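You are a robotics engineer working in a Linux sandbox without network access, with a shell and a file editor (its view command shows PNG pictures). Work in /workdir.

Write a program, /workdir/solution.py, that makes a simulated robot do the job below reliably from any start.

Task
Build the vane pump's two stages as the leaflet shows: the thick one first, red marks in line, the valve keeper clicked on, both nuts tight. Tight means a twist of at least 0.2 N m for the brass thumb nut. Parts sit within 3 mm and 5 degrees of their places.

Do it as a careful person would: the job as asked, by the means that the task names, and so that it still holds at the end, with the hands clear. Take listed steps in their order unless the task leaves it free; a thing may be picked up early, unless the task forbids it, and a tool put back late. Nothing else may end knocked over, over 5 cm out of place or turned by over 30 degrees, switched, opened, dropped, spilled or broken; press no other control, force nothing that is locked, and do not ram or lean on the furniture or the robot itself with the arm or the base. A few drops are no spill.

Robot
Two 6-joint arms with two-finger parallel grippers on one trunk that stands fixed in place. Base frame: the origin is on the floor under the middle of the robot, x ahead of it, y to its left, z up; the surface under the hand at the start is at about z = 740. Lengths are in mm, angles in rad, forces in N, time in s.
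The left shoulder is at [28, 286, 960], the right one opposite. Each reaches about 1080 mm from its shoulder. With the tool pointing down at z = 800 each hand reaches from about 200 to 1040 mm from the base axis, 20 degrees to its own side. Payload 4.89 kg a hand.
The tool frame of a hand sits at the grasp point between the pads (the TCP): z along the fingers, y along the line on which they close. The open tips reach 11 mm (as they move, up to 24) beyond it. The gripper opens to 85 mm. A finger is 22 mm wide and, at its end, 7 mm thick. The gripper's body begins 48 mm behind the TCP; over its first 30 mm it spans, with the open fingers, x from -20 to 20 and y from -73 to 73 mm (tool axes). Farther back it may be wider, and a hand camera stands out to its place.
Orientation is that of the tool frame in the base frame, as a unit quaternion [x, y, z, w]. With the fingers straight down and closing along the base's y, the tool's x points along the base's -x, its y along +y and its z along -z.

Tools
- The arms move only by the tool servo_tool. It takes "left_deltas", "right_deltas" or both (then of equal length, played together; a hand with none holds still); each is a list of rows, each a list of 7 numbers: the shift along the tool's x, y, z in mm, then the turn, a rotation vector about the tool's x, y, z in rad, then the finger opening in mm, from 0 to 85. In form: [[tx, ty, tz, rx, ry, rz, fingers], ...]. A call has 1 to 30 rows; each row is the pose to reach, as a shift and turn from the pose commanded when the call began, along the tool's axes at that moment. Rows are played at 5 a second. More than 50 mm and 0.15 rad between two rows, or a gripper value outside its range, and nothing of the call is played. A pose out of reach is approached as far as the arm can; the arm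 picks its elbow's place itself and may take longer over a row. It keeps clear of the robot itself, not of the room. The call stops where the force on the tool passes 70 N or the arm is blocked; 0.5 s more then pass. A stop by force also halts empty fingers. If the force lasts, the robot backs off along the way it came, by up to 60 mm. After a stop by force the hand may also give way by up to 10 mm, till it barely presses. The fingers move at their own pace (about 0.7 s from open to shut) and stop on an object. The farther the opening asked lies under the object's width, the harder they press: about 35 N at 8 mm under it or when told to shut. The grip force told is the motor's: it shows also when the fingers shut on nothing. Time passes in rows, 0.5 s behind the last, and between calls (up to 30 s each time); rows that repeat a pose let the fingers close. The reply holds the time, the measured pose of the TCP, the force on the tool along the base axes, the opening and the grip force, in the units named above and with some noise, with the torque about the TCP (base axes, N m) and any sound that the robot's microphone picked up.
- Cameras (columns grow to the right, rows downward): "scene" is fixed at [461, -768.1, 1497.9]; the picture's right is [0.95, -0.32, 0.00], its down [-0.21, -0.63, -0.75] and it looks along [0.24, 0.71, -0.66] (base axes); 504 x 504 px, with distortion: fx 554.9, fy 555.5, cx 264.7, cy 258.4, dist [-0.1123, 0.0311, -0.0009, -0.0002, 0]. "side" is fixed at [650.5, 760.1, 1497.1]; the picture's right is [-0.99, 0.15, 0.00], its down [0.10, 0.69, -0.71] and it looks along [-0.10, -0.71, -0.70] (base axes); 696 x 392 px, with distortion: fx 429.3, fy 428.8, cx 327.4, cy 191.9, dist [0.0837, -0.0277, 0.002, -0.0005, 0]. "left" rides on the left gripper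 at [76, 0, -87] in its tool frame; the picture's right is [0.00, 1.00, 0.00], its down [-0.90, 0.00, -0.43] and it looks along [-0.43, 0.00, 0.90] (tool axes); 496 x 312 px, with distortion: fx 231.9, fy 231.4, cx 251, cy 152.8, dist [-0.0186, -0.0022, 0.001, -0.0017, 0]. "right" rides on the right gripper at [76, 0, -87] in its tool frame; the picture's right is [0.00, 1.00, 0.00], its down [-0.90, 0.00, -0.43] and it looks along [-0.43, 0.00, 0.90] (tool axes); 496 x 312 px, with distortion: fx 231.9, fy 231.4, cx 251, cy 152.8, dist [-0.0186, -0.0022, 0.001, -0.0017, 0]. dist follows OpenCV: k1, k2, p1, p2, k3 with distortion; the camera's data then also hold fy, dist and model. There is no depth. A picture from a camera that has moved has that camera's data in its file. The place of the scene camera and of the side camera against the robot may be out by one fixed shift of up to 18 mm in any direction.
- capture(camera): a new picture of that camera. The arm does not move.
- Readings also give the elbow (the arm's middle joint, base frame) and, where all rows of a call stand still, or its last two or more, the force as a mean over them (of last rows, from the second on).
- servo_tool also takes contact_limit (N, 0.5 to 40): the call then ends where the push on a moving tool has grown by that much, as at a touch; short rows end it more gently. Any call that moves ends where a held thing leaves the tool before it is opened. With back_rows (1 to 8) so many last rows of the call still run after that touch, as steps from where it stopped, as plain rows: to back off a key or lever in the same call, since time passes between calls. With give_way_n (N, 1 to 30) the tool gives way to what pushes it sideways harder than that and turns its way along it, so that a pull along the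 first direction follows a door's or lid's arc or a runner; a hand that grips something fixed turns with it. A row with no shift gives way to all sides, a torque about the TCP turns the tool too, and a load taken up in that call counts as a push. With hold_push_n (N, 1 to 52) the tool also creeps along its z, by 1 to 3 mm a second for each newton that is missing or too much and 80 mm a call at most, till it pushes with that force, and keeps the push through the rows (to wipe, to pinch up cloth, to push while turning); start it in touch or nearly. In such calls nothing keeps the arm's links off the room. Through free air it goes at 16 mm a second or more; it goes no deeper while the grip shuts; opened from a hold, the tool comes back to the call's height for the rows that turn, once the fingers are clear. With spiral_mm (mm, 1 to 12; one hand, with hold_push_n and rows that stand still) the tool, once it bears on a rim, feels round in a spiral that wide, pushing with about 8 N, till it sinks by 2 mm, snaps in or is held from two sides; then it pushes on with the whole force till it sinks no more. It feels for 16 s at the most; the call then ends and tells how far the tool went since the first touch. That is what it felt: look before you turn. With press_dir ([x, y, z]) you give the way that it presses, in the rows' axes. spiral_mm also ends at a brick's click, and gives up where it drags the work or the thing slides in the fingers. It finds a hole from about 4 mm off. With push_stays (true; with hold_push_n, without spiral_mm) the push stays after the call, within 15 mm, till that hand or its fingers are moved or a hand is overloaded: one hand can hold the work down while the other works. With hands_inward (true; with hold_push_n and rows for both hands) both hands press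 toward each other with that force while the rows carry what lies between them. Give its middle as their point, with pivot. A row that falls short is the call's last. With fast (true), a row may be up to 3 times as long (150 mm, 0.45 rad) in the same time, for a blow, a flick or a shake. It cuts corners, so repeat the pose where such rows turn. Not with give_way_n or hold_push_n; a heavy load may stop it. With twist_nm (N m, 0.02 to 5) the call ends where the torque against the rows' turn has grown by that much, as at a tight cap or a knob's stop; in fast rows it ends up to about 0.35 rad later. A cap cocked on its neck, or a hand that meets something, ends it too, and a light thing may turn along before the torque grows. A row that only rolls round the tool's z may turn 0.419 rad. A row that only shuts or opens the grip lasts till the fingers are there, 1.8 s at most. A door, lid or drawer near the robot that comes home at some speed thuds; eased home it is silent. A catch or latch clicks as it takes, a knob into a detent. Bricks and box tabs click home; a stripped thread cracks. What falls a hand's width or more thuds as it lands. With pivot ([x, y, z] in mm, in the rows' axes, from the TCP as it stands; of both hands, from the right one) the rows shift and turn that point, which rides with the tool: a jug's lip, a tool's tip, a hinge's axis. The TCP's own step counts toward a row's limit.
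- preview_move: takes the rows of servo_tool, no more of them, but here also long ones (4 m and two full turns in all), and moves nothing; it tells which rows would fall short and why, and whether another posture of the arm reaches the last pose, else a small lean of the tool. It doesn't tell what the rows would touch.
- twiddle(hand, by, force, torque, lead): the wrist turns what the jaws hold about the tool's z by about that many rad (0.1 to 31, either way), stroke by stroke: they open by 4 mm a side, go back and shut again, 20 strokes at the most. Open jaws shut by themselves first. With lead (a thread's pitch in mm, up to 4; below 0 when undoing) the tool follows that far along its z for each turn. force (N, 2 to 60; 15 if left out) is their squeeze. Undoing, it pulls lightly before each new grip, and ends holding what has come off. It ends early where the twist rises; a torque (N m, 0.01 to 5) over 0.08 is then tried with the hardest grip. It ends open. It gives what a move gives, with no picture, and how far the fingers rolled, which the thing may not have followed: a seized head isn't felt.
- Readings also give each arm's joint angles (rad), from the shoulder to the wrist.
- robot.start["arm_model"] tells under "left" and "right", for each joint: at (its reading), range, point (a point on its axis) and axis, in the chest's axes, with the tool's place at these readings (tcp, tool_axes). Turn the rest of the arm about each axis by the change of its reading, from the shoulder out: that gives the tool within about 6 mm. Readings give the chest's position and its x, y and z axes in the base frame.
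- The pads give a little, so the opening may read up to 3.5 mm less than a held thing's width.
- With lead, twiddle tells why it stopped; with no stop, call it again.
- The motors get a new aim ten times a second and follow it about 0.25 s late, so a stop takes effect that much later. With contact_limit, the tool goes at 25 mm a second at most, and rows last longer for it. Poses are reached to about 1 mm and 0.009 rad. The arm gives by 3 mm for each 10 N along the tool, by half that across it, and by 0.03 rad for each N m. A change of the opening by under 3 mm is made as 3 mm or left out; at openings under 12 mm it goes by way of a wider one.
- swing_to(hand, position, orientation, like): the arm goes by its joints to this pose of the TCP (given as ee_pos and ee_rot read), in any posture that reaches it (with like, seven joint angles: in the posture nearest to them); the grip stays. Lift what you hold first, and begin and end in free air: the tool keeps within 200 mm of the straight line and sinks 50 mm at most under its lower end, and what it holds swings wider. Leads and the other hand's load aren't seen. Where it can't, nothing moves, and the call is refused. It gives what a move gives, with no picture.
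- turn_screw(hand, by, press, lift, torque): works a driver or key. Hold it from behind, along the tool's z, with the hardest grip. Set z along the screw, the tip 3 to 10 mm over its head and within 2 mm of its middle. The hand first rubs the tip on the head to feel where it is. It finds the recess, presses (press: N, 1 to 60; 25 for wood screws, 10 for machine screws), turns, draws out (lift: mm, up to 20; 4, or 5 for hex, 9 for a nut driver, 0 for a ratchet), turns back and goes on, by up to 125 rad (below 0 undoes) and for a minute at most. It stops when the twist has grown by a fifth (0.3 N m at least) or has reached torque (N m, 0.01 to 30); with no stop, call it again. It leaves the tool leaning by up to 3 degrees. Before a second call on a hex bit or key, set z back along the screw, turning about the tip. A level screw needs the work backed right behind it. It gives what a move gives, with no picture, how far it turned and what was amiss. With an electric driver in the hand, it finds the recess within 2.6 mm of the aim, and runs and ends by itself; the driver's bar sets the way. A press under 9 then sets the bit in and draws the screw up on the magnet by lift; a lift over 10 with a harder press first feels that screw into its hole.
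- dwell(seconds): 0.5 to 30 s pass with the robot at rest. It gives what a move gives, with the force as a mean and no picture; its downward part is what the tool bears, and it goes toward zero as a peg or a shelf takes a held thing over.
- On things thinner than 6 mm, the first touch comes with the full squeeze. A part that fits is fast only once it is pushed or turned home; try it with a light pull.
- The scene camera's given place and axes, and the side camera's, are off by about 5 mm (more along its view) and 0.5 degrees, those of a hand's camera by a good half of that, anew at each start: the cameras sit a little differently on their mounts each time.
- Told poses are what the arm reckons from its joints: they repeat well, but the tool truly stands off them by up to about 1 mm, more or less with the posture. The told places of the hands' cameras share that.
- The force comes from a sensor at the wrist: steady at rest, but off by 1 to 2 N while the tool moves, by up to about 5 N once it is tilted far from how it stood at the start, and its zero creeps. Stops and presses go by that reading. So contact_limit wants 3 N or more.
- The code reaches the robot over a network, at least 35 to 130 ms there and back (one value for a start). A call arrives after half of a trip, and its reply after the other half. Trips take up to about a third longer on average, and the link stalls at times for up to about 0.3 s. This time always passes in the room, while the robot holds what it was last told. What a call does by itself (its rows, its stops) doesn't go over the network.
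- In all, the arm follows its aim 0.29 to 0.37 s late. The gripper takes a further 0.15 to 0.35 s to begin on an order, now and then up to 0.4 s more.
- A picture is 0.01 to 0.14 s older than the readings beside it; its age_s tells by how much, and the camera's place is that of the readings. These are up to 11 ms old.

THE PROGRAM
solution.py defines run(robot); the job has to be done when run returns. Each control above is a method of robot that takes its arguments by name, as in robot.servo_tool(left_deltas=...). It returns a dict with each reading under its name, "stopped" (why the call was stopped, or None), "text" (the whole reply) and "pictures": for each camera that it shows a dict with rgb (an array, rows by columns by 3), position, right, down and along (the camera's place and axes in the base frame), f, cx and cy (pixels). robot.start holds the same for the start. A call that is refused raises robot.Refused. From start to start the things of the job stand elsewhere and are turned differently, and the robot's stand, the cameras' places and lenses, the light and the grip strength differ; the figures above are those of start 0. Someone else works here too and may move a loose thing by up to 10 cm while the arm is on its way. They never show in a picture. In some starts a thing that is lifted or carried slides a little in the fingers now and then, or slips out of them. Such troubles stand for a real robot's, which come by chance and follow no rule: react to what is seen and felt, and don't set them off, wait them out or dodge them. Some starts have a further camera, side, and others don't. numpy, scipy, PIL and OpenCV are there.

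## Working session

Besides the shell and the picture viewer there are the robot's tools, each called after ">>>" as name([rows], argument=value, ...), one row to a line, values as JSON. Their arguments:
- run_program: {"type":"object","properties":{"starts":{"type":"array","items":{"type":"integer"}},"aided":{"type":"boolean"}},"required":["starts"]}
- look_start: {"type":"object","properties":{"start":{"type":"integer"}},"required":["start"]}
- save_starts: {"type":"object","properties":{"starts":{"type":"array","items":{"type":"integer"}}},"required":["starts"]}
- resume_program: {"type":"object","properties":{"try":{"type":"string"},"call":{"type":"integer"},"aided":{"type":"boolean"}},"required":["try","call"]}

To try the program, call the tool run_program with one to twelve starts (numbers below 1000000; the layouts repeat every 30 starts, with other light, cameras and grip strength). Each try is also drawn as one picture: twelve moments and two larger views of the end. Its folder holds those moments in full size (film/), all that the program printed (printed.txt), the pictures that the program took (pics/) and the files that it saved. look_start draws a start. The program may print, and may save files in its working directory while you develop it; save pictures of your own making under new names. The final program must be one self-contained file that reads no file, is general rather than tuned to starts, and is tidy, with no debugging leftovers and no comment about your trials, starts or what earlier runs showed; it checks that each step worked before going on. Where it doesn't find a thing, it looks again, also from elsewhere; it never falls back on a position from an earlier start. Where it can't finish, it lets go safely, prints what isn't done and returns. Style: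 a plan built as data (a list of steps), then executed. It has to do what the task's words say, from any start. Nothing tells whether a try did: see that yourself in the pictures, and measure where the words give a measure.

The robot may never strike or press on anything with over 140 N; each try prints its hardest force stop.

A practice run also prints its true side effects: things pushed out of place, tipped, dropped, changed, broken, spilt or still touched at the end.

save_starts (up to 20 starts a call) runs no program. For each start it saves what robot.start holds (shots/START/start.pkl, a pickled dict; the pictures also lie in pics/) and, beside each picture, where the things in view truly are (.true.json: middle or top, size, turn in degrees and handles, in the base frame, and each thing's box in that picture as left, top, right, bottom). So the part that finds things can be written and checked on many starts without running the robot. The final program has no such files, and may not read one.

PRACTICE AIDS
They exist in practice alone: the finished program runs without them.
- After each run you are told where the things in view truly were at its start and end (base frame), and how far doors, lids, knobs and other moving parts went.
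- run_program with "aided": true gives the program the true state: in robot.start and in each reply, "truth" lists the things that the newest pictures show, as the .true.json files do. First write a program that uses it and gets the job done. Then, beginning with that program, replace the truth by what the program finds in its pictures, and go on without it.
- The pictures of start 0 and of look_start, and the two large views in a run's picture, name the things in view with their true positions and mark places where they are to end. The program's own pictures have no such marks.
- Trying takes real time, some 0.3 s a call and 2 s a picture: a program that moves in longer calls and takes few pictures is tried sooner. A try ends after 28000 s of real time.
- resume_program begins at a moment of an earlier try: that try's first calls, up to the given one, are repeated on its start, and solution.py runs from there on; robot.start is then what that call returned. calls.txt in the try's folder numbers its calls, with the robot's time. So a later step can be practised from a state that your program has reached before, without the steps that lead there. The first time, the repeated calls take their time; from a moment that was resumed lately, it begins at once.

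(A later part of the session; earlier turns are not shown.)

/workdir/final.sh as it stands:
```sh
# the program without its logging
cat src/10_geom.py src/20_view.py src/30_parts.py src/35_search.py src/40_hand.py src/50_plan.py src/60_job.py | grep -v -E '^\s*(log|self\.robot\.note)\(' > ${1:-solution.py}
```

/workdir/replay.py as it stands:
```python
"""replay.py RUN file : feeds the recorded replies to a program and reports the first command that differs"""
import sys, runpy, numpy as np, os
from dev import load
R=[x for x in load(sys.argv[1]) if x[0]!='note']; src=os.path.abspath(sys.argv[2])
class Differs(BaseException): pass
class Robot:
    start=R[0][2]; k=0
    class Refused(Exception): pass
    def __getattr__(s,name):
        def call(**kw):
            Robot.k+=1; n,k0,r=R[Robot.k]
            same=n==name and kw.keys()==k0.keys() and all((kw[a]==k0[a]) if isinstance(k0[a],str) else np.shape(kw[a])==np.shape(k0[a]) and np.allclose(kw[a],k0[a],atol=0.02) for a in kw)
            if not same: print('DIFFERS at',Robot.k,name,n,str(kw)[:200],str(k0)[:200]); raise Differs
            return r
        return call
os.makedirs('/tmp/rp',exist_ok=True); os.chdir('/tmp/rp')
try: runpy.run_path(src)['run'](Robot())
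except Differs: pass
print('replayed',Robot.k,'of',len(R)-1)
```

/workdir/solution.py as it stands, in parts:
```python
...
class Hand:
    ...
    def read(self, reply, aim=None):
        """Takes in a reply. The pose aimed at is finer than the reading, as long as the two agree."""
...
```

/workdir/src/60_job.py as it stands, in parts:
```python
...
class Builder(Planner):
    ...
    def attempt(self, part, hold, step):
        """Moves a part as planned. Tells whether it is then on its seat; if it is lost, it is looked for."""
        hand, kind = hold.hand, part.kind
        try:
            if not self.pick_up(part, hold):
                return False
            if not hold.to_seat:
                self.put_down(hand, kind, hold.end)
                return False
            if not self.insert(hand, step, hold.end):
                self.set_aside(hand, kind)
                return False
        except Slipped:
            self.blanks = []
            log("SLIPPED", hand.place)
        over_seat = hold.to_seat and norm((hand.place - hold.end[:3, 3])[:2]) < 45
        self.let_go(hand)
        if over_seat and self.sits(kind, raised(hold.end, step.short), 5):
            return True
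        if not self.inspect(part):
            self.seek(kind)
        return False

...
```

View /workdir/v/leaf0.png

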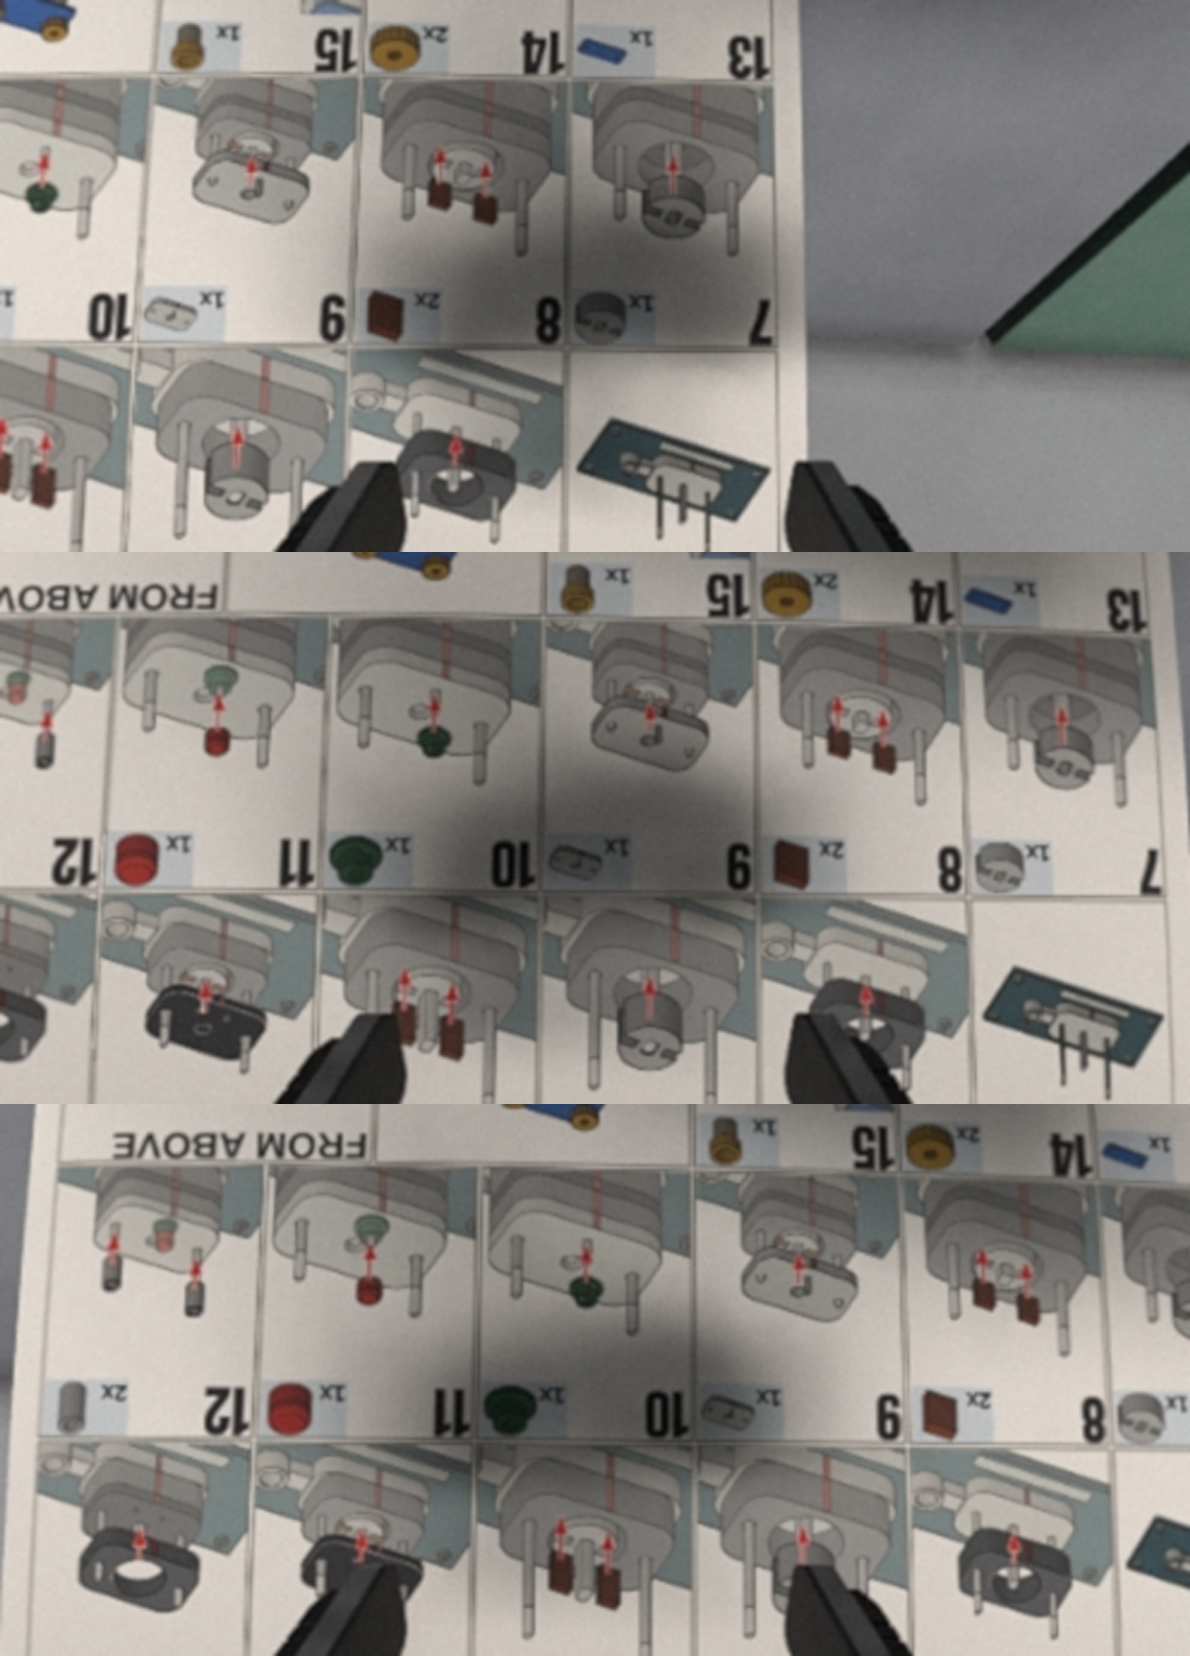

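View /workdir/v/leaf1.png

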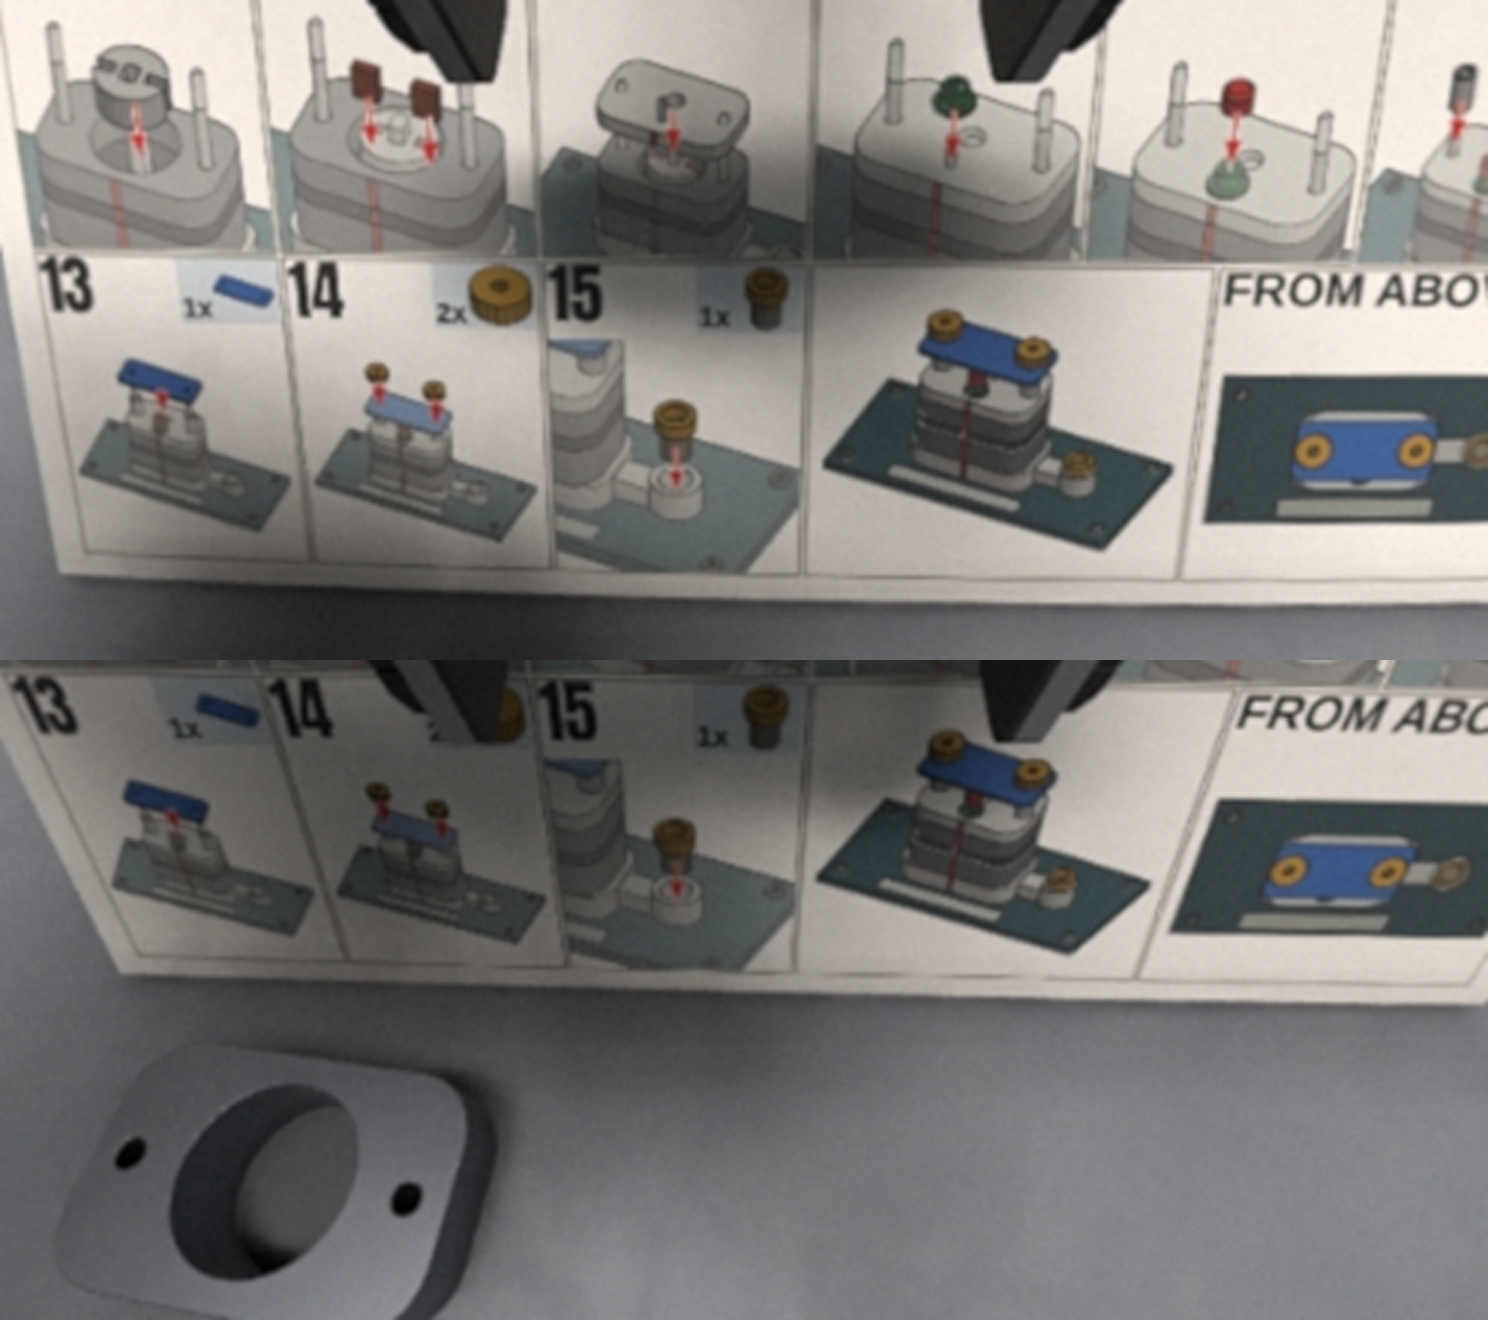

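View /workdir/v/leaf2.png

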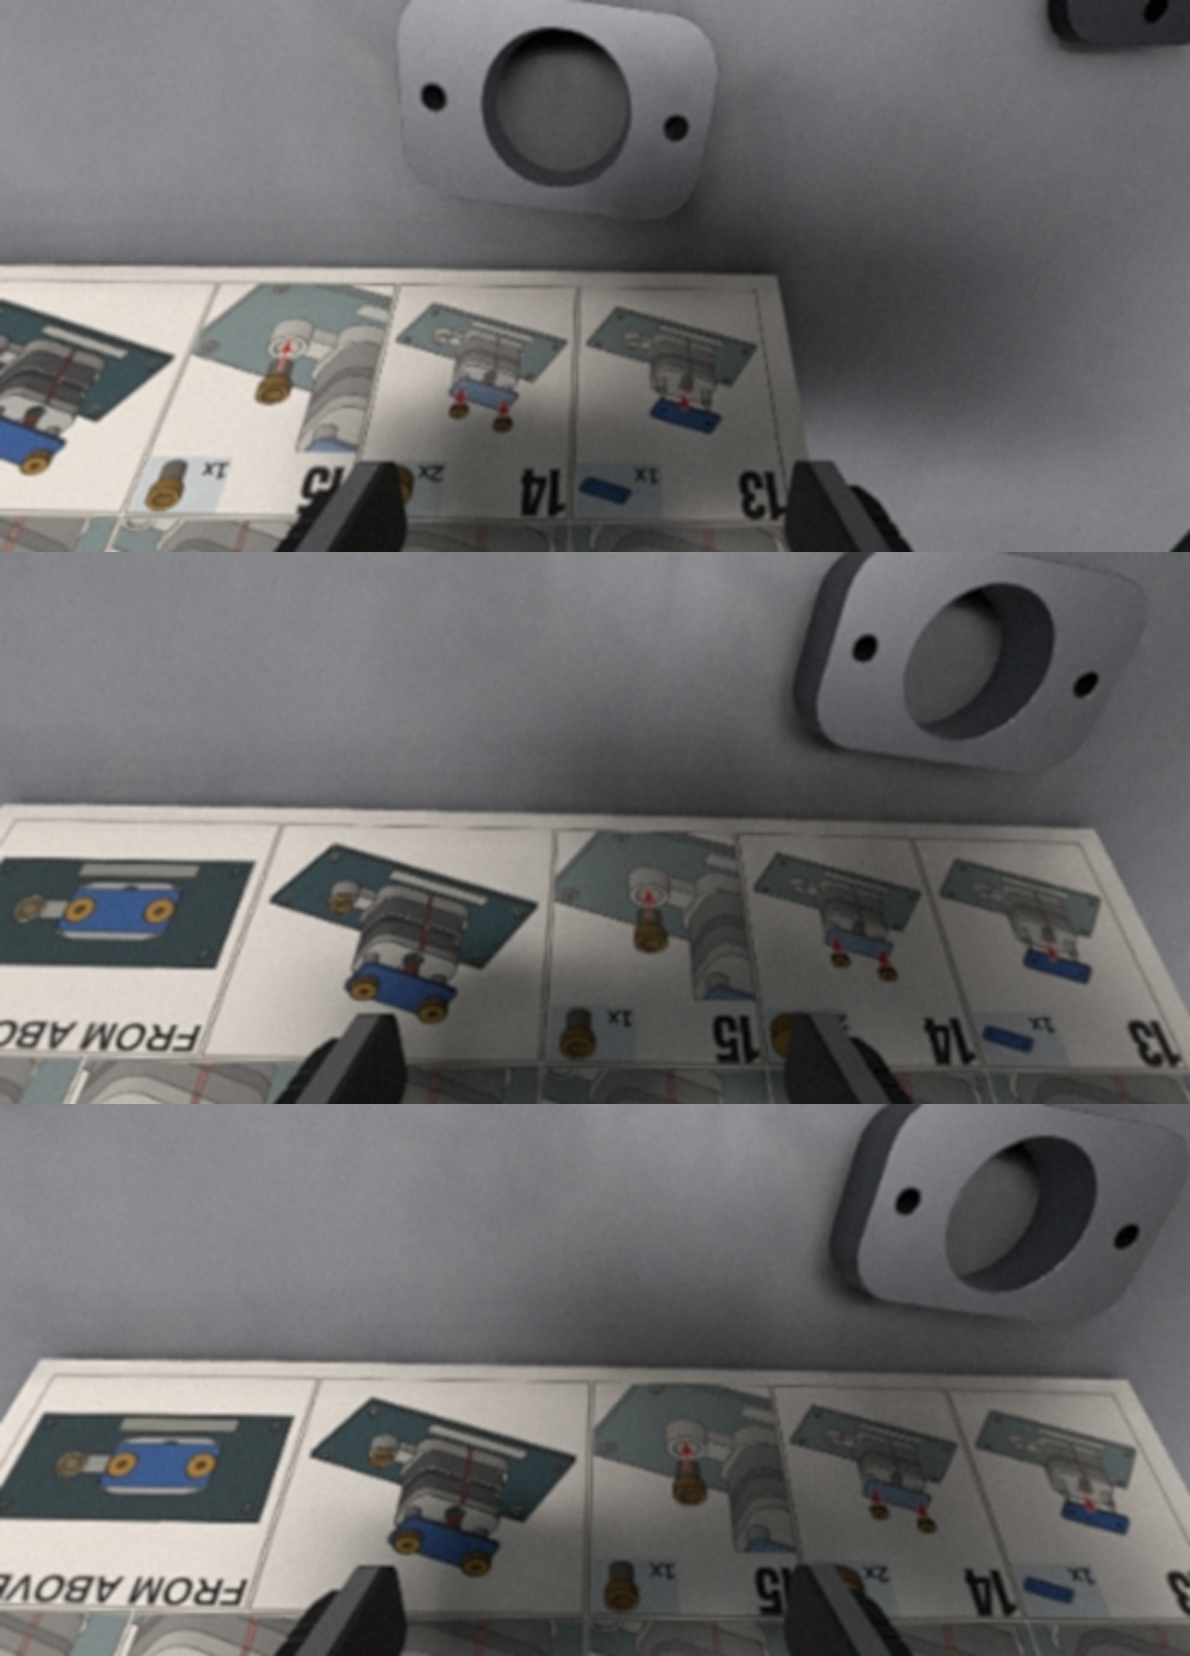

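```bash
cd /workdir; python - <<'EOF'
p='src/60_job.py'; s=open(p).read()
old='''        except Slipped:
            self.blanks = []
'''
assert s.count(old)==1
open(p,'w').write(s.replace(old,'''        except Slipped:
            print(f"The {kind.name} slipped out of the fingers.")
            self.blanks = []
'''))
EOF
cp -r src old/src_056; sh final.sh; python -c "import solution; print(len(solution.PLAN))"; grep -c -E "log\(|note\(" solution.py; grep -n -E "log\(|note\(" solution.py; tail -32 solution.py; python replay.py 055_start88 solution.py; md5sum solution.py
```

```text
18
1
438:        now, before = (np.log(image + 12) for image in (self.smooth, before))
                self.blanks.append(part.body.middle)
            elif self.attempt(part, hold, step):
                break
        else:
            raise Stuck(f"the {step.kind.name} did not go in")
        if step.finish:
            getattr(self, step.finish)(step, hold.end)
        self.fitted.append(Body(step.kind.shape, hold.end))
        self.stock = [part for part in self.stock if self.wanted(part.kind)]

    def withdraw(self):
        """Sets down what a hand still holds and takes both hands away."""
        for hand in self.hands:
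            with suppress(Stuck, Slipped, self.robot.Refused):
                if hand.held:
                    self.set_aside(hand, PLAN[len(self.fitted)].kind)
            with suppress(Slipped, self.robot.Refused):
                self.park(hand)


def run(robot):
    """Does the job, or as much of it as can be done, and leaves the hands clear."""
    builder = Builder(robot)
    try:
        builder.get_ready()
        for step in PLAN:
            builder.fit(step)
        print("The pump is built.")
    except Exception as trouble:
        left = ", ".join(step.kind.name for step in PLAN[len(builder.fitted):])
        print(f"Stopped ({type(trouble).__name__}): {trouble}. Not fitted: {left}.")
    builder.withdraw()
The short vane slipped out of the fingers.
The inlet strainer slipped out of the fingers.
The inlet strainer slipped out of the fingers.
The pump is built.
replayed 744 of 744
efbd5d134d530df461531c844c18dede  solution.py
```

>>> run_program(starts=[91,92,93,94,95,96,97,98,99,130])

```text
start 91: the program ran to its end; ended at 1490 s after 586 calls; force stops 0; side effects: none; picture: runs/056_start91/film.png
truly, at the start (base frame, mm): thick stator middle [521.0, 80.0, 753.0], turned -138.0 degrees; thick rotor middle [670.0, 363.0, 753.0], turned -107.0 degrees; long vane middle [586.0, -237.0, 761.0], turned -98.0 degrees; long vane middle [580.0, -277.0, 761.0], turned -98.0 degrees; thin stator middle [791.0, 375.0, 749.0], turned -9.0 degrees; thin rotor middle [807.0, 120.0, 749.0], turned -11.0 degrees; short vane middle [586.0, -429.0, 749.0], turned -133.0 degrees; short vane middle [640.0, -98.0, 759.0], turned 170.0 degrees; black middle plate middle [565.0, 301.0, 745.0], turned -105.0 degrees; silver end plate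 middle [743.0, 207.0, 755.0], turned -163.0 degrees; exhaust valve middle [813.0, -156.0, 745.0], turned 43.0 degrees; inlet strainer middle [656.0, -243.0, 755.0], turned -133.0 degrees; blue oil baffle middle [745.0, -244.0, 756.0], turned -84.0 degrees; spacer sleeve middle [754.0, -111.0, 753.0], turned -63.0 degrees; spacer sleeve middle [489.0, -16.0, 753.0], turned 29.0 degrees; valve keeper middle [671.0, -165.0, 746.0], turned 98.0 degrees
truly, at the end (base frame, mm): thick stator middle [670.0, 20.0, 781.0], turned -90.0 degrees; thick rotor middle [673.0, 20.0, 781.0], turned 90.0 degrees; long vane middle [673.0, 5.0, 781.0], turned 90.0 degrees; long vane middle [673.0, 34.0, 781.0], turned 91.0 degrees; thin stator middle [670.0, 20.0, 813.0], turned -90.0 degrees; thin rotor middle [674.0, 20.0, 813.0], turned -90.0 degrees; short vane middle [674.0, 6.0, 813.0], turned -89.0 degrees; short vane middle [673.0, 35.0, 813.0], turned -88.0 degrees; black middle plate middle [671.0, 20.0, 799.0], turned -90.0 degrees; silver end plate middle [670.0, 19.0, 837.0], turned -90.0 degrees; exhaust valve middle [653.0, 19.0, 839.0], turned 134.0 degrees; inlet strainer middle [670.0, -62.0, 765.0], turned -45.0 degrees; blue oil baffle middle [671.0, 20.0, 862.0], turned 90.0 degrees; spacer sleeve middle [669.0, -16.0, 847.0], turned -69.0 degrees; spacer sleeve middle [670.0, 56.0, 847.0], turned 22.0 degrees; valve keeper middle [654.0, 19.0, 851.0], turned 128.0 degrees
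The pump is built.

start 92: the program ran to its end; ended at 2260 s after 954 calls; force stops 0; side effects: none; picture: runs/056_start92/film.png
truly, at the start (base frame, mm): thick stator middle [723.0, 300.0, 753.0], turned -45.0 degrees; thick rotor middle [619.0, 172.0, 753.0], turned -92.0 degrees; long vane middle [592.0, 8.0, 761.0], turned -108.0 degrees; long vane middle [579.0, -30.0, 761.0], turned -108.0 degrees; thin stator middle [556.0, 448.0, 749.0], turned -164.0 degrees; thin rotor middle [909.0, 398.0, 749.0], turned 112.0 degrees; short vane middle [547.0, 109.0, 749.0], turned 21.0 degrees; short vane middle [831.0, -79.0, 749.0], turned -31.0 degrees; black middle plate middle [563.0, 311.0, 745.0], turned -57.0 degrees; silver end plate middle [682.0, 474.0, 755.0], turned -162.0 degrees; exhaust valve middle [615.0, 116.0, 745.0], turned -155.0 degrees; inlet strainer middle [829.0, 8.0, 755.0], turned -97.0 degrees; blue oil baffle middle [787.0, -175.0, 756.0], turned -74.0 degrees; spacer sleeve middle [541.0, 203.0, 753.0], turned 118.0 degrees; spacer sleeve middle [754.0, -70.0, 753.0], turned -104.0 degrees; valve keeper middle [719.0, -274.0, 746.0], turned -105.0 degrees
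truly, at the end (base frame, mm): thick stator middle [720.0, 119.0, 781.0], turned -90.0 degrees; thick rotor middle [724.0, 120.0, 781.0], turned 90.0 degrees; long vane middle [724.0, 134.0, 781.0], turned -91.0 degrees; long vane middle [723.0, 104.0, 781.0], turned -89.0 degrees; thin stator middle [720.0, 120.0, 813.0], turned -90.0 degrees; thin rotor middle [724.0, 120.0, 813.0], turned 90.0 degrees; short vane middle [724.0, 105.0, 813.0], turned -89.0 degrees; black middle plate middle [720.0, 121.0, 799.0], turned -90.0 degrees; silver end plate middle [719.0, 120.0, 837.0], turned -90.0 degrees; exhaust valve middle [703.0, 119.0, 839.0], turned 146.0 degrees; inlet strainer middle [720.0, 38.0, 765.0], turned -37.0 degrees; blue oil baffle middle [721.0, 120.0, 862.0], turned 90.0 degrees; spacer sleeve middle [719.0, 84.0, 847.0], turned 88.0 degrees; spacer sleeve middle [719.0, 156.0, 847.0], turned -68.0 degrees; valve keeper middle [703.0, 120.0, 851.0], turned -75.0 degrees; brass thumb nut middle [720.0, 156.0, 872.0], turned -63.0 degrees
The short vane slipped out of the fingers.
The short vane slipped out of the fingers.
The short vane slipped out of the fingers.
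The thumb nut slipped out of the fingers.
The thumb nut slipped out of the fingers.
The pump is built.

start 93: the program ran to its end; ended at 1412 s after 549 calls; force stops 0; side effects: none; picture: runs/056_start93/film.png
truly, at the start (base frame, mm): thick stator middle [558.0, 277.0, 753.0], turned -138.0 degrees; thick rotor middle [462.0, 152.0, 753.0], turned 92.0 degrees; long vane middle [530.0, -133.0, 761.0], turned -90.0 degrees; long vane middle [530.0, -173.0, 761.0], turned -90.0 degrees; thin stator middle [590.0, 412.0, 749.0], turned -156.0 degrees; thin rotor middle [509.0, 1.0, 749.0], turned 61.0 degrees; short vane middle [488.0, -64.0, 749.0], turned 4.0 degrees; short vane middle [618.0, -371.0, 749.0], turned -169.0 degrees; black middle plate middle [434.0, 311.0, 745.0], turned 153.0 degrees; silver end plate middle [756.0, 341.0, 755.0], turned 159.0 degrees; exhaust valve middle [655.0, -269.0, 745.0], turned 172.0 degrees; inlet strainer middle [588.0, -98.0, 755.0], turned 42.0 degrees; blue oil baffle middle [658.0, -153.0, 756.0], turned -81.0 degrees; spacer sleeve middle [403.0, 23.0, 753.0], turned -25.0 degrees; spacer sleeve middle [717.0, -53.0, 753.0], turned -87.0 degrees; valve keeper middle [570.0, -358.0, 746.0], turned 42.0 degrees
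truly, at the end (base frame, mm): thick stator middle [621.0, 70.0, 781.0], turned -90.0 degrees; thick rotor middle [624.0, 70.0, 781.0], turned -90.0 degrees; long vane middle [624.0, 85.0, 781.0], turned 89.0 degrees; long vane middle [624.0, 56.0, 781.0], turned 89.0 degrees; thin stator middle [620.0, 70.0, 813.0], turned -90.0 degrees; thin rotor middle [624.0, 70.0, 813.0], turned 90.0 degrees; short vane middle [624.0, 55.0, 813.0], turned 90.0 degrees; short vane middle [624.0, 85.0, 813.0], turned -92.0 degrees; black middle plate middle [620.0, 70.0, 799.0], turned -90.0 degrees; silver end plate middle [619.0, 70.0, 837.0], turned -90.0 degrees; exhaust valve middle [603.0, 70.0, 839.0], turned -98.0 degrees; inlet strainer middle [619.0, -12.0, 765.0], turned 132.0 degrees; blue oil baffle middle [621.0, 70.0, 862.0], turned 90.0 degrees; spacer sleeve middle [620.0, 34.0, 847.0], turned 6.0 degrees; spacer sleeve middle [620.0, 106.0, 847.0], turned -87.0 degrees; valve keeper middle [603.0, 70.0, 851.0], turned 104.0 degrees
The pump is built.

start 94: the program ran to its end; ended at 31 s after 24 calls; force stops 0; side effects: none; picture: runs/056_start94/film.png
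truly, at the start (base frame, mm): thick stator middle [459.0, 199.0, 753.0], turned -168.0 degrees; thick rotor middle [751.0, 368.0, 753.0], turned 79.0 degrees; long vane middle [590.0, -149.0, 761.0], turned -114.0 degrees; long vane middle [573.0, -185.0, 761.0], turned -114.0 degrees; thin stator middle [550.0, 431.0, 749.0], turned 33.0 degrees; thin rotor middle [429.0, 326.0, 749.0], turned 172.0 degrees; short vane middle [495.0, 34.0, 749.0], turned -110.0 degrees; short vane middle [647.0, -64.0, 749.0], turned -71.0 degrees; black middle plate middle [601.0, 300.0, 745.0], turned -91.0 degrees; silver end plate middle [801.0, 465.0, 755.0], turned -117.0 degrees; exhaust valve middle [693.0, -57.0, 745.0], turned 72.0 degrees; inlet strainer middle [541.0, -12.0, 755.0], turned 57.0 degrees; blue oil baffle middle [696.0, -140.0, 756.0], turned -83.0 degrees; spacer sleeve middle [417.0, -22.0, 753.0], turned -98.0 degrees; spacer sleeve middle [714.0, 33.0, 753.0], turned 2.0 degrees; valve keeper middle [806.0, -270.0, 746.0], turned -27.0 degrees
truly, at the end (base frame, mm): thick stator middle [459.0, 199.0, 753.0], turned -168.0 degrees; thick rotor middle [751.0, 368.0, 753.0], turned 79.0 degrees; long vane middle [590.0, -149.0, 761.0], turned -114.0 degrees; long vane middle [573.0, -185.0, 761.0], turned -114.0 degrees; thin stator middle [550.0, 431.0, 749.0], turned 33.0 degrees; thin rotor middle [429.0, 326.0, 749.0], turned 172.0 degrees; short vane middle [495.0, 34.0, 749.0], turned -110.0 degrees; short vane middle [647.0, -64.0, 749.0], turned -71.0 degrees; black middle plate middle [601.0, 300.0, 745.0], turned -91.0 degrees; silver end plate middle [801.0, 465.0, 755.0], turned -117.0 degrees; exhaust valve middle [693.0, -57.0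, 745.0], turned 72.0 degrees; inlet strainer middle [541.0, -12.0, 755.0], turned 57.0 degrees; blue oil baffle middle [696.0, -140.0, 756.0], turned -83.0 degrees; spacer sleeve middle [417.0, -22.0, 753.0], turned -98.0 degrees; spacer sleeve middle [714.0, 33.0, 753.0], turned 2.0 degrees; valve keeper middle [806.0, -270.0, 746.0], turned -27.0 degrees
Stopped (Stuck): the right camera does not show the pump's base well. Not fitted: thick stator, thick rotor, long vane, long vane, middle plate, thin stator, thin rotor, short vane, short vane, end plate, exhaust valve, valve keeper, spacer sleeve, spacer sleeve, oil baffle, thumb nut, thumb nut, inlet strainer.

start 95: the program ran to its end; ended at 1447 s after 556 calls; force stops 0; side effects: none; picture: runs/056_start95/film.png
truly, at the start (base frame, mm): thick stator middle [675.0, 96.0, 753.0], turned -25.0 degrees; thick rotor middle [632.0, 361.0, 753.0], turned 23.0 degrees; long vane middle [420.0, -153.0, 761.0], turned -99.0 degrees; long vane middle [414.0, -193.0, 761.0], turned -99.0 degrees; thin stator middle [529.0, 202.0, 749.0], turned -36.0 degrees; thin rotor middle [436.0, 395.0, 749.0], turned -89.0 degrees; short vane middle [713.0, -249.0, 749.0], turned 28.0 degrees; short vane middle [405.0, -82.0, 749.0], turned -37.0 degrees; black middle plate middle [401.0, 145.0, 745.0], turned 84.0 degrees; silver end plate middle [437.0, 314.0, 755.0], turned 180.0 degrees; exhaust valve middle [664.0, -143.0, 745.0], turned -22.0 degrees; inlet strainer middle [462.0, -418.0, 755.0], turned -2.0 degrees; blue oil baffle middle [639.0, -254.0, 756.0], turned -62.0 degrees; spacer sleeve middle [463.0, -72.0, 753.0], turned -118.0 degrees; spacer sleeve middle [717.0, 5.0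, 753.0], turned 149.0 degrees; valve keeper middle [709.0, -55.0, 746.0], turned -142.0 degrees
truly, at the end (base frame, mm): thick stator middle [570.0, 19.0, 781.0], turned -90.0 degrees; thick rotor middle [573.0, 20.0, 781.0], turned -88.0 degrees; long vane middle [574.0, 4.0, 781.0], turned 90.0 degrees; long vane middle [573.0, 35.0, 781.0], turned 92.0 degrees; thin stator middle [570.0, 20.0, 813.0], turned -90.0 degrees; thin rotor middle [574.0, 20.0, 813.0], turned 90.0 degrees; short vane middle [573.0, 34.0, 813.0], turned 90.0 degrees; short vane middle [574.0, 6.0, 813.0], turned 91.0 degrees; black middle plate middle [570.0, 21.0, 799.0], turned -90.0 degrees; silver end plate middle [569.0, 20.0, 837.0], turned -90.0 degrees; exhaust valve middle [553.0, 20.0, 839.0], turned 38.0 degrees; inlet strainer middle [571.0, -61.0, 765.0], turned 123.0 degrees; blue oil baffle middle [571.0, 20.0, 862.0], turned 90.0 degrees; spacer sleeve middle [569.0, -16.0, 847.0], turned -88.0 degrees; spacer sleeve middle [569.0, 56.0, 847.0], turned 155.0 degrees; valve keeper middle [553.0, 20.0, 851.0], turned -142.0 degrees
The inlet strainer slipped out of the fingers.
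The pump is built.

start 96: the program ran to its end; ended at 1800 s after 725 calls; force stops 0; side effects: none; picture: runs/056_start96/film.png
truly, at the start (base frame, mm): thick stator middle [693.0, 217.0, 753.0], turned -34.0 degrees; thick rotor middle [773.0, 34.0, 753.0], turned 130.0 degrees; long vane middle [493.0, -151.0, 761.0], turned -104.0 degrees; long vane middle [483.0, -190.0, 761.0], turned -104.0 degrees; thin stator middle [591.0, 263.0, 749.0], turned -89.0 degrees; thin rotor middle [756.0, 393.0, 749.0], turned -163.0 degrees; short vane middle [538.0, 1.0, 749.0], turned 87.0 degrees; short vane middle [574.0, -29.0, 759.0], turned -97.0 degrees; black middle plate middle [477.0, 147.0, 745.0], turned -34.0 degrees; silver end plate middle [568.0, 400.0, 755.0], turned 20.0 degrees; exhaust valve middle [403.0, -143.0, 745.0], turned 136.0 degrees; inlet strainer middle [442.0, -65.0, 755.0], turned -12.0 degrees; blue oil baffle middle [699.0, -200.0, 756.0], turned -102.0 degrees; spacer sleeve middle [664.0, -324.0, 753.0], turned 169.0 degrees; spacer sleeve middle [534.0, 63.0, 753.0], turned -81.0 degrees; valve keeper middle [562.0, -336.0, 746.0], turned -163.0 degrees
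truly, at the end (base frame, mm): thick stator middle [620.0, 69.0, 781.0], turned -91.0 degrees; thick rotor middle [624.0, 70.0, 781.0], turned 90.0 degrees; long vane middle [624.0, 84.0, 781.0], turned 92.0 degrees; long vane middle [624.0, 56.0, 781.0], turned 88.0 degrees; thin stator middle [620.0, 70.0, 813.0], turned -90.0 degrees; thin rotor middle [624.0, 70.0, 813.0], turned 92.0 degrees; short vane middle [623.0, 85.0, 813.0], turned -87.0 degrees; short vane middle [624.0, 56.0, 813.0], turned -89.0 degrees; black middle plate middle [620.0, 70.0, 799.0], turned -90.0 degrees; silver end plate middle [619.0, 70.0, 837.0], turned -90.0 degrees; exhaust valve middle [603.0, 69.0, 839.0], turned -102.0 degrees; inlet strainer middle [620.0, -13.0, 765.0], turned 97.0 degrees; blue oil baffle middle [621.0, 70.0, 862.0], turned 90.0 degrees; spacer sleeve middle [619.0, 34.0, 847.0], turned -80.0 degrees; valve keeper middle [603.0, 70.0, 851.0], turned -104.0 degrees; brass thumb nut middle [620.0, 34.0, 872.0], turned 169.0 degrees
The end plate slipped out of the fingers.
The end plate slipped out of the fingers.
The spacer sleeve slipped out of the fingers.
The inlet strainer slipped out of the fingers.
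The pump is built.

start 97: the program ran to its end; ended at 2070 s after 841 calls; force stops 0; side effects: none; picture: runs/056_start97/film.png
truly, at the start (base frame, mm): thick stator middle [735.0, 333.0, 753.0], turned 172.0 degrees; thick rotor middle [801.0, 140.0, 753.0], turned -170.0 degrees; long vane middle [514.0, -149.0, 761.0], turned -90.0 degrees; long vane middle [514.0, -189.0, 761.0], turned -90.0 degrees; thin stator middle [526.0, 56.0, 749.0], turned 152.0 degrees; thin rotor middle [694.0, 224.0, 749.0], turned -140.0 degrees; short vane middle [582.0, -40.0, 749.0], turned 128.0 degrees; short vane middle [477.0, -23.0, 749.0], turned 49.0 degrees; black middle plate middle [523.0, 197.0, 745.0], turned 98.0 degrees; silver end plate middle [514.0, 352.0, 755.0], turned 19.0 degrees; exhaust valve middle [605.0, 196.0, 745.0], turned 149.0 degrees; inlet strainer middle [570.0, -310.0, 755.0], turned -56.0 degrees; blue oil baffle middle [668.0, -264.0, 756.0], turned -57.0 degrees; spacer sleeve middle [445.0, -2.0, 753.0], turned 84.0 degrees; spacer sleeve middle [799.0, -27.0, 753.0], turned -119.0 degrees; valve keeper middle [509.0, -327.0, 746.0], turned -93.0 degrees
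truly, at the end (base frame, mm): thick stator middle [670.0, 20.0, 781.0], turned -91.0 degrees; thick rotor middle [673.0, 20.0, 781.0], turned 91.0 degrees; long vane middle [673.0, 6.0, 781.0], turned 93.0 degrees; long vane middle [673.0, 35.0, 781.0], turned 90.0 degrees; thin stator middle [670.0, 19.0, 813.0], turned -90.0 degrees; thin rotor middle [674.0, 20.0, 813.0], turned 90.0 degrees; short vane middle [674.0, 34.0, 813.0], turned -91.0 degrees; black middle plate middle [671.0, 20.0, 799.0], turned -90.0 degrees; silver end plate middle [669.0, 20.0, 837.0], turned -90.0 degrees; exhaust valve middle [653.0, 20.0, 839.0], turned 55.0 degrees; inlet strainer middle [670.0, -63.0, 765.0], turned 63.0 degrees; blue oil baffle middle [670.0, 19.0, 862.0], turned 90.0 degrees; spacer sleeve middle [669.0, -16.0, 847.0], turned 84.0 degrees; spacer sleeve middle [669.0, 56.0, 847.0], turned -144.0 degrees; valve keeper middle [653.0, 20.0, 851.0], turned -2.0 degrees; brass thumb nut middle [670.0, 56.0, 872.0], turned 35.0 degrees
The thick rotor slipped out of the fingers.
The spacer sleeve slipped out of the fingers.
The spacer sleeve slipped out of the fingers.
The oil baffle slipped out of the fingers.
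The pump is built.

start 98: the program ran to its end; ended at 1500 s after 582 calls; force stops 0; side effects: none; picture: runs/056_start98/film.png
truly, at the start (base frame, mm): thick stator middle [537.0, 132.0, 753.0], turned 93.0 degrees; thick rotor middle [778.0, 17.0, 753.0], turned 63.0 degrees; long vane middle [532.0, -182.0, 761.0], turned -85.0 degrees; long vane middle [535.0, -222.0, 761.0], turned -85.0 degrees; thin stator middle [765.0, 204.0, 749.0], turned 114.0 degrees; thin rotor middle [487.0, 244.0, 749.0], turned -47.0 degrees; short vane middle [591.0, -186.0, 749.0], turned 55.0 degrees; short vane middle [600.0, -148.0, 749.0], turned -42.0 degrees; black middle plate middle [498.0, 6.0, 745.0], turned -89.0 degrees; silver end plate middle [604.0, 326.0, 755.0], turned -44.0 degrees; exhaust valve middle [651.0, -418.0, 745.0], turned -3.0 degrees; inlet strainer middle [622.0, -322.0, 755.0], turned 34.0 degrees; blue oil baffle middle [769.0, -279.0, 756.0], turned -103.0 degrees; spacer sleeve middle [575.0, -28.0, 753.0], turned -82.0 degrees; spacer sleeve middle [659.0, -198.0, 753.0], turned 50.0 degrees; valve keeper middle [444.0, 88.0, 746.0], turned -77.0 degrees
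truly, at the end (base frame, mm): thick stator middle [670.0, 21.0, 781.0], turned -90.0 degrees; thick rotor middle [674.0, 20.0, 781.0], turned -90.0 degrees; long vane middle [674.0, 34.0, 781.0], turned 90.0 degrees; long vane middle [673.0, 5.0, 781.0], turned 90.0 degrees; thin stator middle [671.0, 20.0, 813.0], turned -90.0 degrees; thin rotor middle [674.0, 20.0, 813.0], turned -90.0 degrees; short vane middle [674.0, 5.0, 813.0], turned 88.0 degrees; short vane middle [674.0, 34.0, 813.0], turned 90.0 degrees; black middle plate middle [670.0, 19.0, 799.0], turned -90.0 degrees; silver end plate middle [669.0, 20.0, 837.0], turned -90.0 degrees; exhaust valve middle [653.0, 20.0, 839.0], turned 121.0 degrees; inlet strainer middle [670.0, -62.0, 765.0], turned 125.0 degrees; blue oil baffle middle [670.0, 19.0, 862.0], turned 90.0 degrees; spacer sleeve middle [669.0, 56.0, 847.0], turned -81.0 degrees; spacer sleeve middle [669.0, -16.0, 847.0], turned 77.0 degrees; valve keeper middle [653.0, 20.0, 851.0], turned -108.0 degrees
The pump is built.

start 99: the program ran to its end; ended at 1719 s after 696 calls; force stops 0; side effects: none; picture: runs/056_start99/film.png
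truly, at the start (base frame, mm): thick stator middle [628.0, 280.0, 753.0], turned -172.0 degrees; thick rotor middle [537.0, 254.0, 753.0], turned -158.0 degrees; long vane middle [552.0, -123.0, 761.0], turned -89.0 degrees; long vane middle [552.0, -163.0, 761.0], turned -89.0 degrees; thin stator middle [548.0, 95.0, 749.0], turned 89.0 degrees; thin rotor middle [475.0, 159.0, 749.0], turned 32.0 degrees; short vane middle [524.0, -16.0, 749.0], turned 22.0 degrees; short vane middle [533.0, -54.0, 749.0], turned 34.0 degrees; black middle plate middle [757.0, 265.0, 745.0], turned 57.0 degrees; silver end plate middle [495.0, 344.0, 755.0], turned 75.0 degrees; exhaust valve middle [692.0, -378.0, 745.0], turned -119.0 degrees; inlet strainer middle [479.0, -176.0, 755.0], turned -153.0 degrees; blue oil baffle middle [743.0, -185.0, 756.0], turned -101.0 degrees; spacer sleeve middle [473.0, 84.0, 753.0], turned 11.0 degrees; spacer sleeve middle [645.0, -416.0, 753.0], turned -1.0 degrees; valve keeper middle [791.0, -52.0, 746.0], turned 108.0 degrees
truly, at the end (base frame, mm): thick stator middle [670.0, 20.0, 781.0], turned -90.0 degrees; thick rotor middle [674.0, 20.0, 781.0], turned 90.0 degrees; long vane middle [674.0, 35.0, 781.0], turned 90.0 degrees; long vane middle [674.0, 5.0, 781.0], turned 89.0 degrees; thin stator middle [670.0, 20.0, 813.0], turned -91.0 degrees; thin rotor middle [674.0, 20.0, 813.0], turned -89.0 degrees; short vane middle [673.0, 35.0, 813.0], turned 90.0 degrees; short vane middle [674.0, 6.0, 813.0], turned 90.0 degrees; black middle plate middle [671.0, 20.0, 799.0], turned -90.0 degrees; silver end plate middle [669.0, 20.0, 837.0], turned -90.0 degrees; exhaust valve middle [653.0, 20.0, 839.0], turned -30.0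 degrees; inlet strainer middle [669.0, -63.0, 765.0], turned -63.0 degrees; blue oil baffle middle [670.0, 20.0, 862.0], turned 90.0 degrees; spacer sleeve middle [670.0, 55.0, 847.0], turned -22.0 degrees; spacer sleeve middle [669.0, -16.0, 847.0], turned 67.0 degrees; valve keeper middle [653.0, 20.0, 851.0], turned 74.0 degrees
The thick rotor slipped out of the fingers.
The middle plate slipped out of the fingers.
The thin stator slipped out of the fingers.
The pump is built.

start 130: the program ran to its end; ended at 1467 s after 566 calls; force stops 0; side effects: none; picture: runs/056_start130/film.png
truly, at the start (base frame, mm): thick stator middle [960.0, 387.0, 753.0], turned -135.0 degrees; thick rotor middle [845.0, 384.0, 753.0], turned 165.0 degrees; long vane middle [616.0, -114.0, 761.0], turned -87.0 degrees; long vane middle [618.0, -154.0, 761.0], turned -87.0 degrees; thin stator middle [812.0, 254.0, 749.0], turned -110.0 degrees; thin rotor middle [561.0, 347.0, 749.0], turned -141.0 degrees; short vane middle [584.0, 32.0, 749.0], turned 109.0 degrees; short vane middle [668.0, -342.0, 749.0], turned -161.0 degrees; black middle plate middle [884.0, 66.0, 745.0], turned -89.0 degrees; silver end plate middle [572.0, 200.0, 755.0], turned -99.0 degrees; exhaust valve middle [723.0, -202.0, 745.0], turned -89.0 degrees; inlet strainer middle [882.0, -105.0, 755.0], turned 137.0 degrees; blue oil baffle middle [799.0, -200.0, 756.0], turned -108.0 degrees; spacer sleeve middle [694.0, -300.0, 753.0], turned 75.0 degrees; spacer sleeve middle [869.0, -22.0, 753.0], turned -117.0 degrees; valve keeper middle [629.0, -316.0, 746.0], turned 155.0 degrees
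truly, at the end (base frame, mm): thick stator middle [771.0, 70.0, 781.0], turned -90.0 degrees; thick rotor middle [774.0, 70.0, 781.0], turned 90.0 degrees; long vane middle [774.0, 85.0, 781.0], turned 89.0 degrees; long vane middle [774.0, 56.0, 781.0], turned 90.0 degrees; thin stator middle [771.0, 70.0, 813.0], turned -90.0 degrees; thin rotor middle [774.0, 70.0, 813.0], turned 89.0 degrees; short vane middle [773.0, 56.0, 813.0], turned 89.0 degrees; short vane middle [774.0, 85.0, 813.0], turned -91.0 degrees; black middle plate middle [770.0, 70.0, 799.0], turned -91.0 degrees; silver end plate middle [770.0, 71.0, 837.0], turned -90.0 degrees; exhaust valve middle [754.0, 70.0, 839.0], turned -1.0 degrees; inlet strainer middle [770.0, -12.0, 765.0], turned -155.0 degrees; blue oil baffle middle [770.0, 69.0, 862.0], turned -90.0 degrees; spacer sleeve middle [770.0, 34.0, 847.0], turned 111.0 degrees; spacer sleeve middle [770.0, 105.0, 847.0], turned -114.0 degrees; valve keeper middle [754.0, 71.0, 851.0], turned -145.0 degrees
The pump is built.
```

```bash
cd /workdir; ls runs/056_start94/pics; cat runs/056_start94/calls.txt | tr '\n' ';'; python - <<'EOF'
import cv2,glob,numpy as np
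F=sorted(f for f in glob.glob('runs/056_start94/pics/*.png') if 'left' in f or 'right' in f)
I=[cv2.putText(cv2.imread(f),f.split('/')[-1],(5,15),0,0.5,(0,255,255)) for f in F]
I+=[I[0]*0]*(-len(I)%3)
cv2.imwrite('v/a.png',np.vstack([np.hstack(I[i:i+3]) for i in range(0,len(I),3)]))
EOF
```

```text
000_left.json
000_left.png
000_right.json
000_right.png
000_scene.json
000_scene.png
000_side.json
000_side.png
007_right.json
007_right.png
013_right.json
013_right.png
016_right.json
016_right.png
022_right.json
022_right.png
028_right.json
028_right.png
1 3.9 s servo_tool;2 7.9 s servo_tool;3 8.9 s servo_tool;4 9.9 s servo_tool;5 10.9 s servo_tool;6 11.1 s capture;7 12.1 s servo_tool;8 13.0 s servo_tool;9 14.0 s servo_tool;10 14.9 s servo_tool;11 15.1 s capture;12 18.3 s servo_tool;13 18.4 s capture;14 21.1 s servo_tool;15 22.2 s servo_tool;16 23.4 s servo_tool;17 24.4 s servo_tool;18 24.5 s capture;19 26.2 s servo_tool;20 27.4 s servo_tool;21 28.4 s servo_tool;22 29.7 s servo_tool;23 29.8 s capture;24 31.3 s servo_tool;
```

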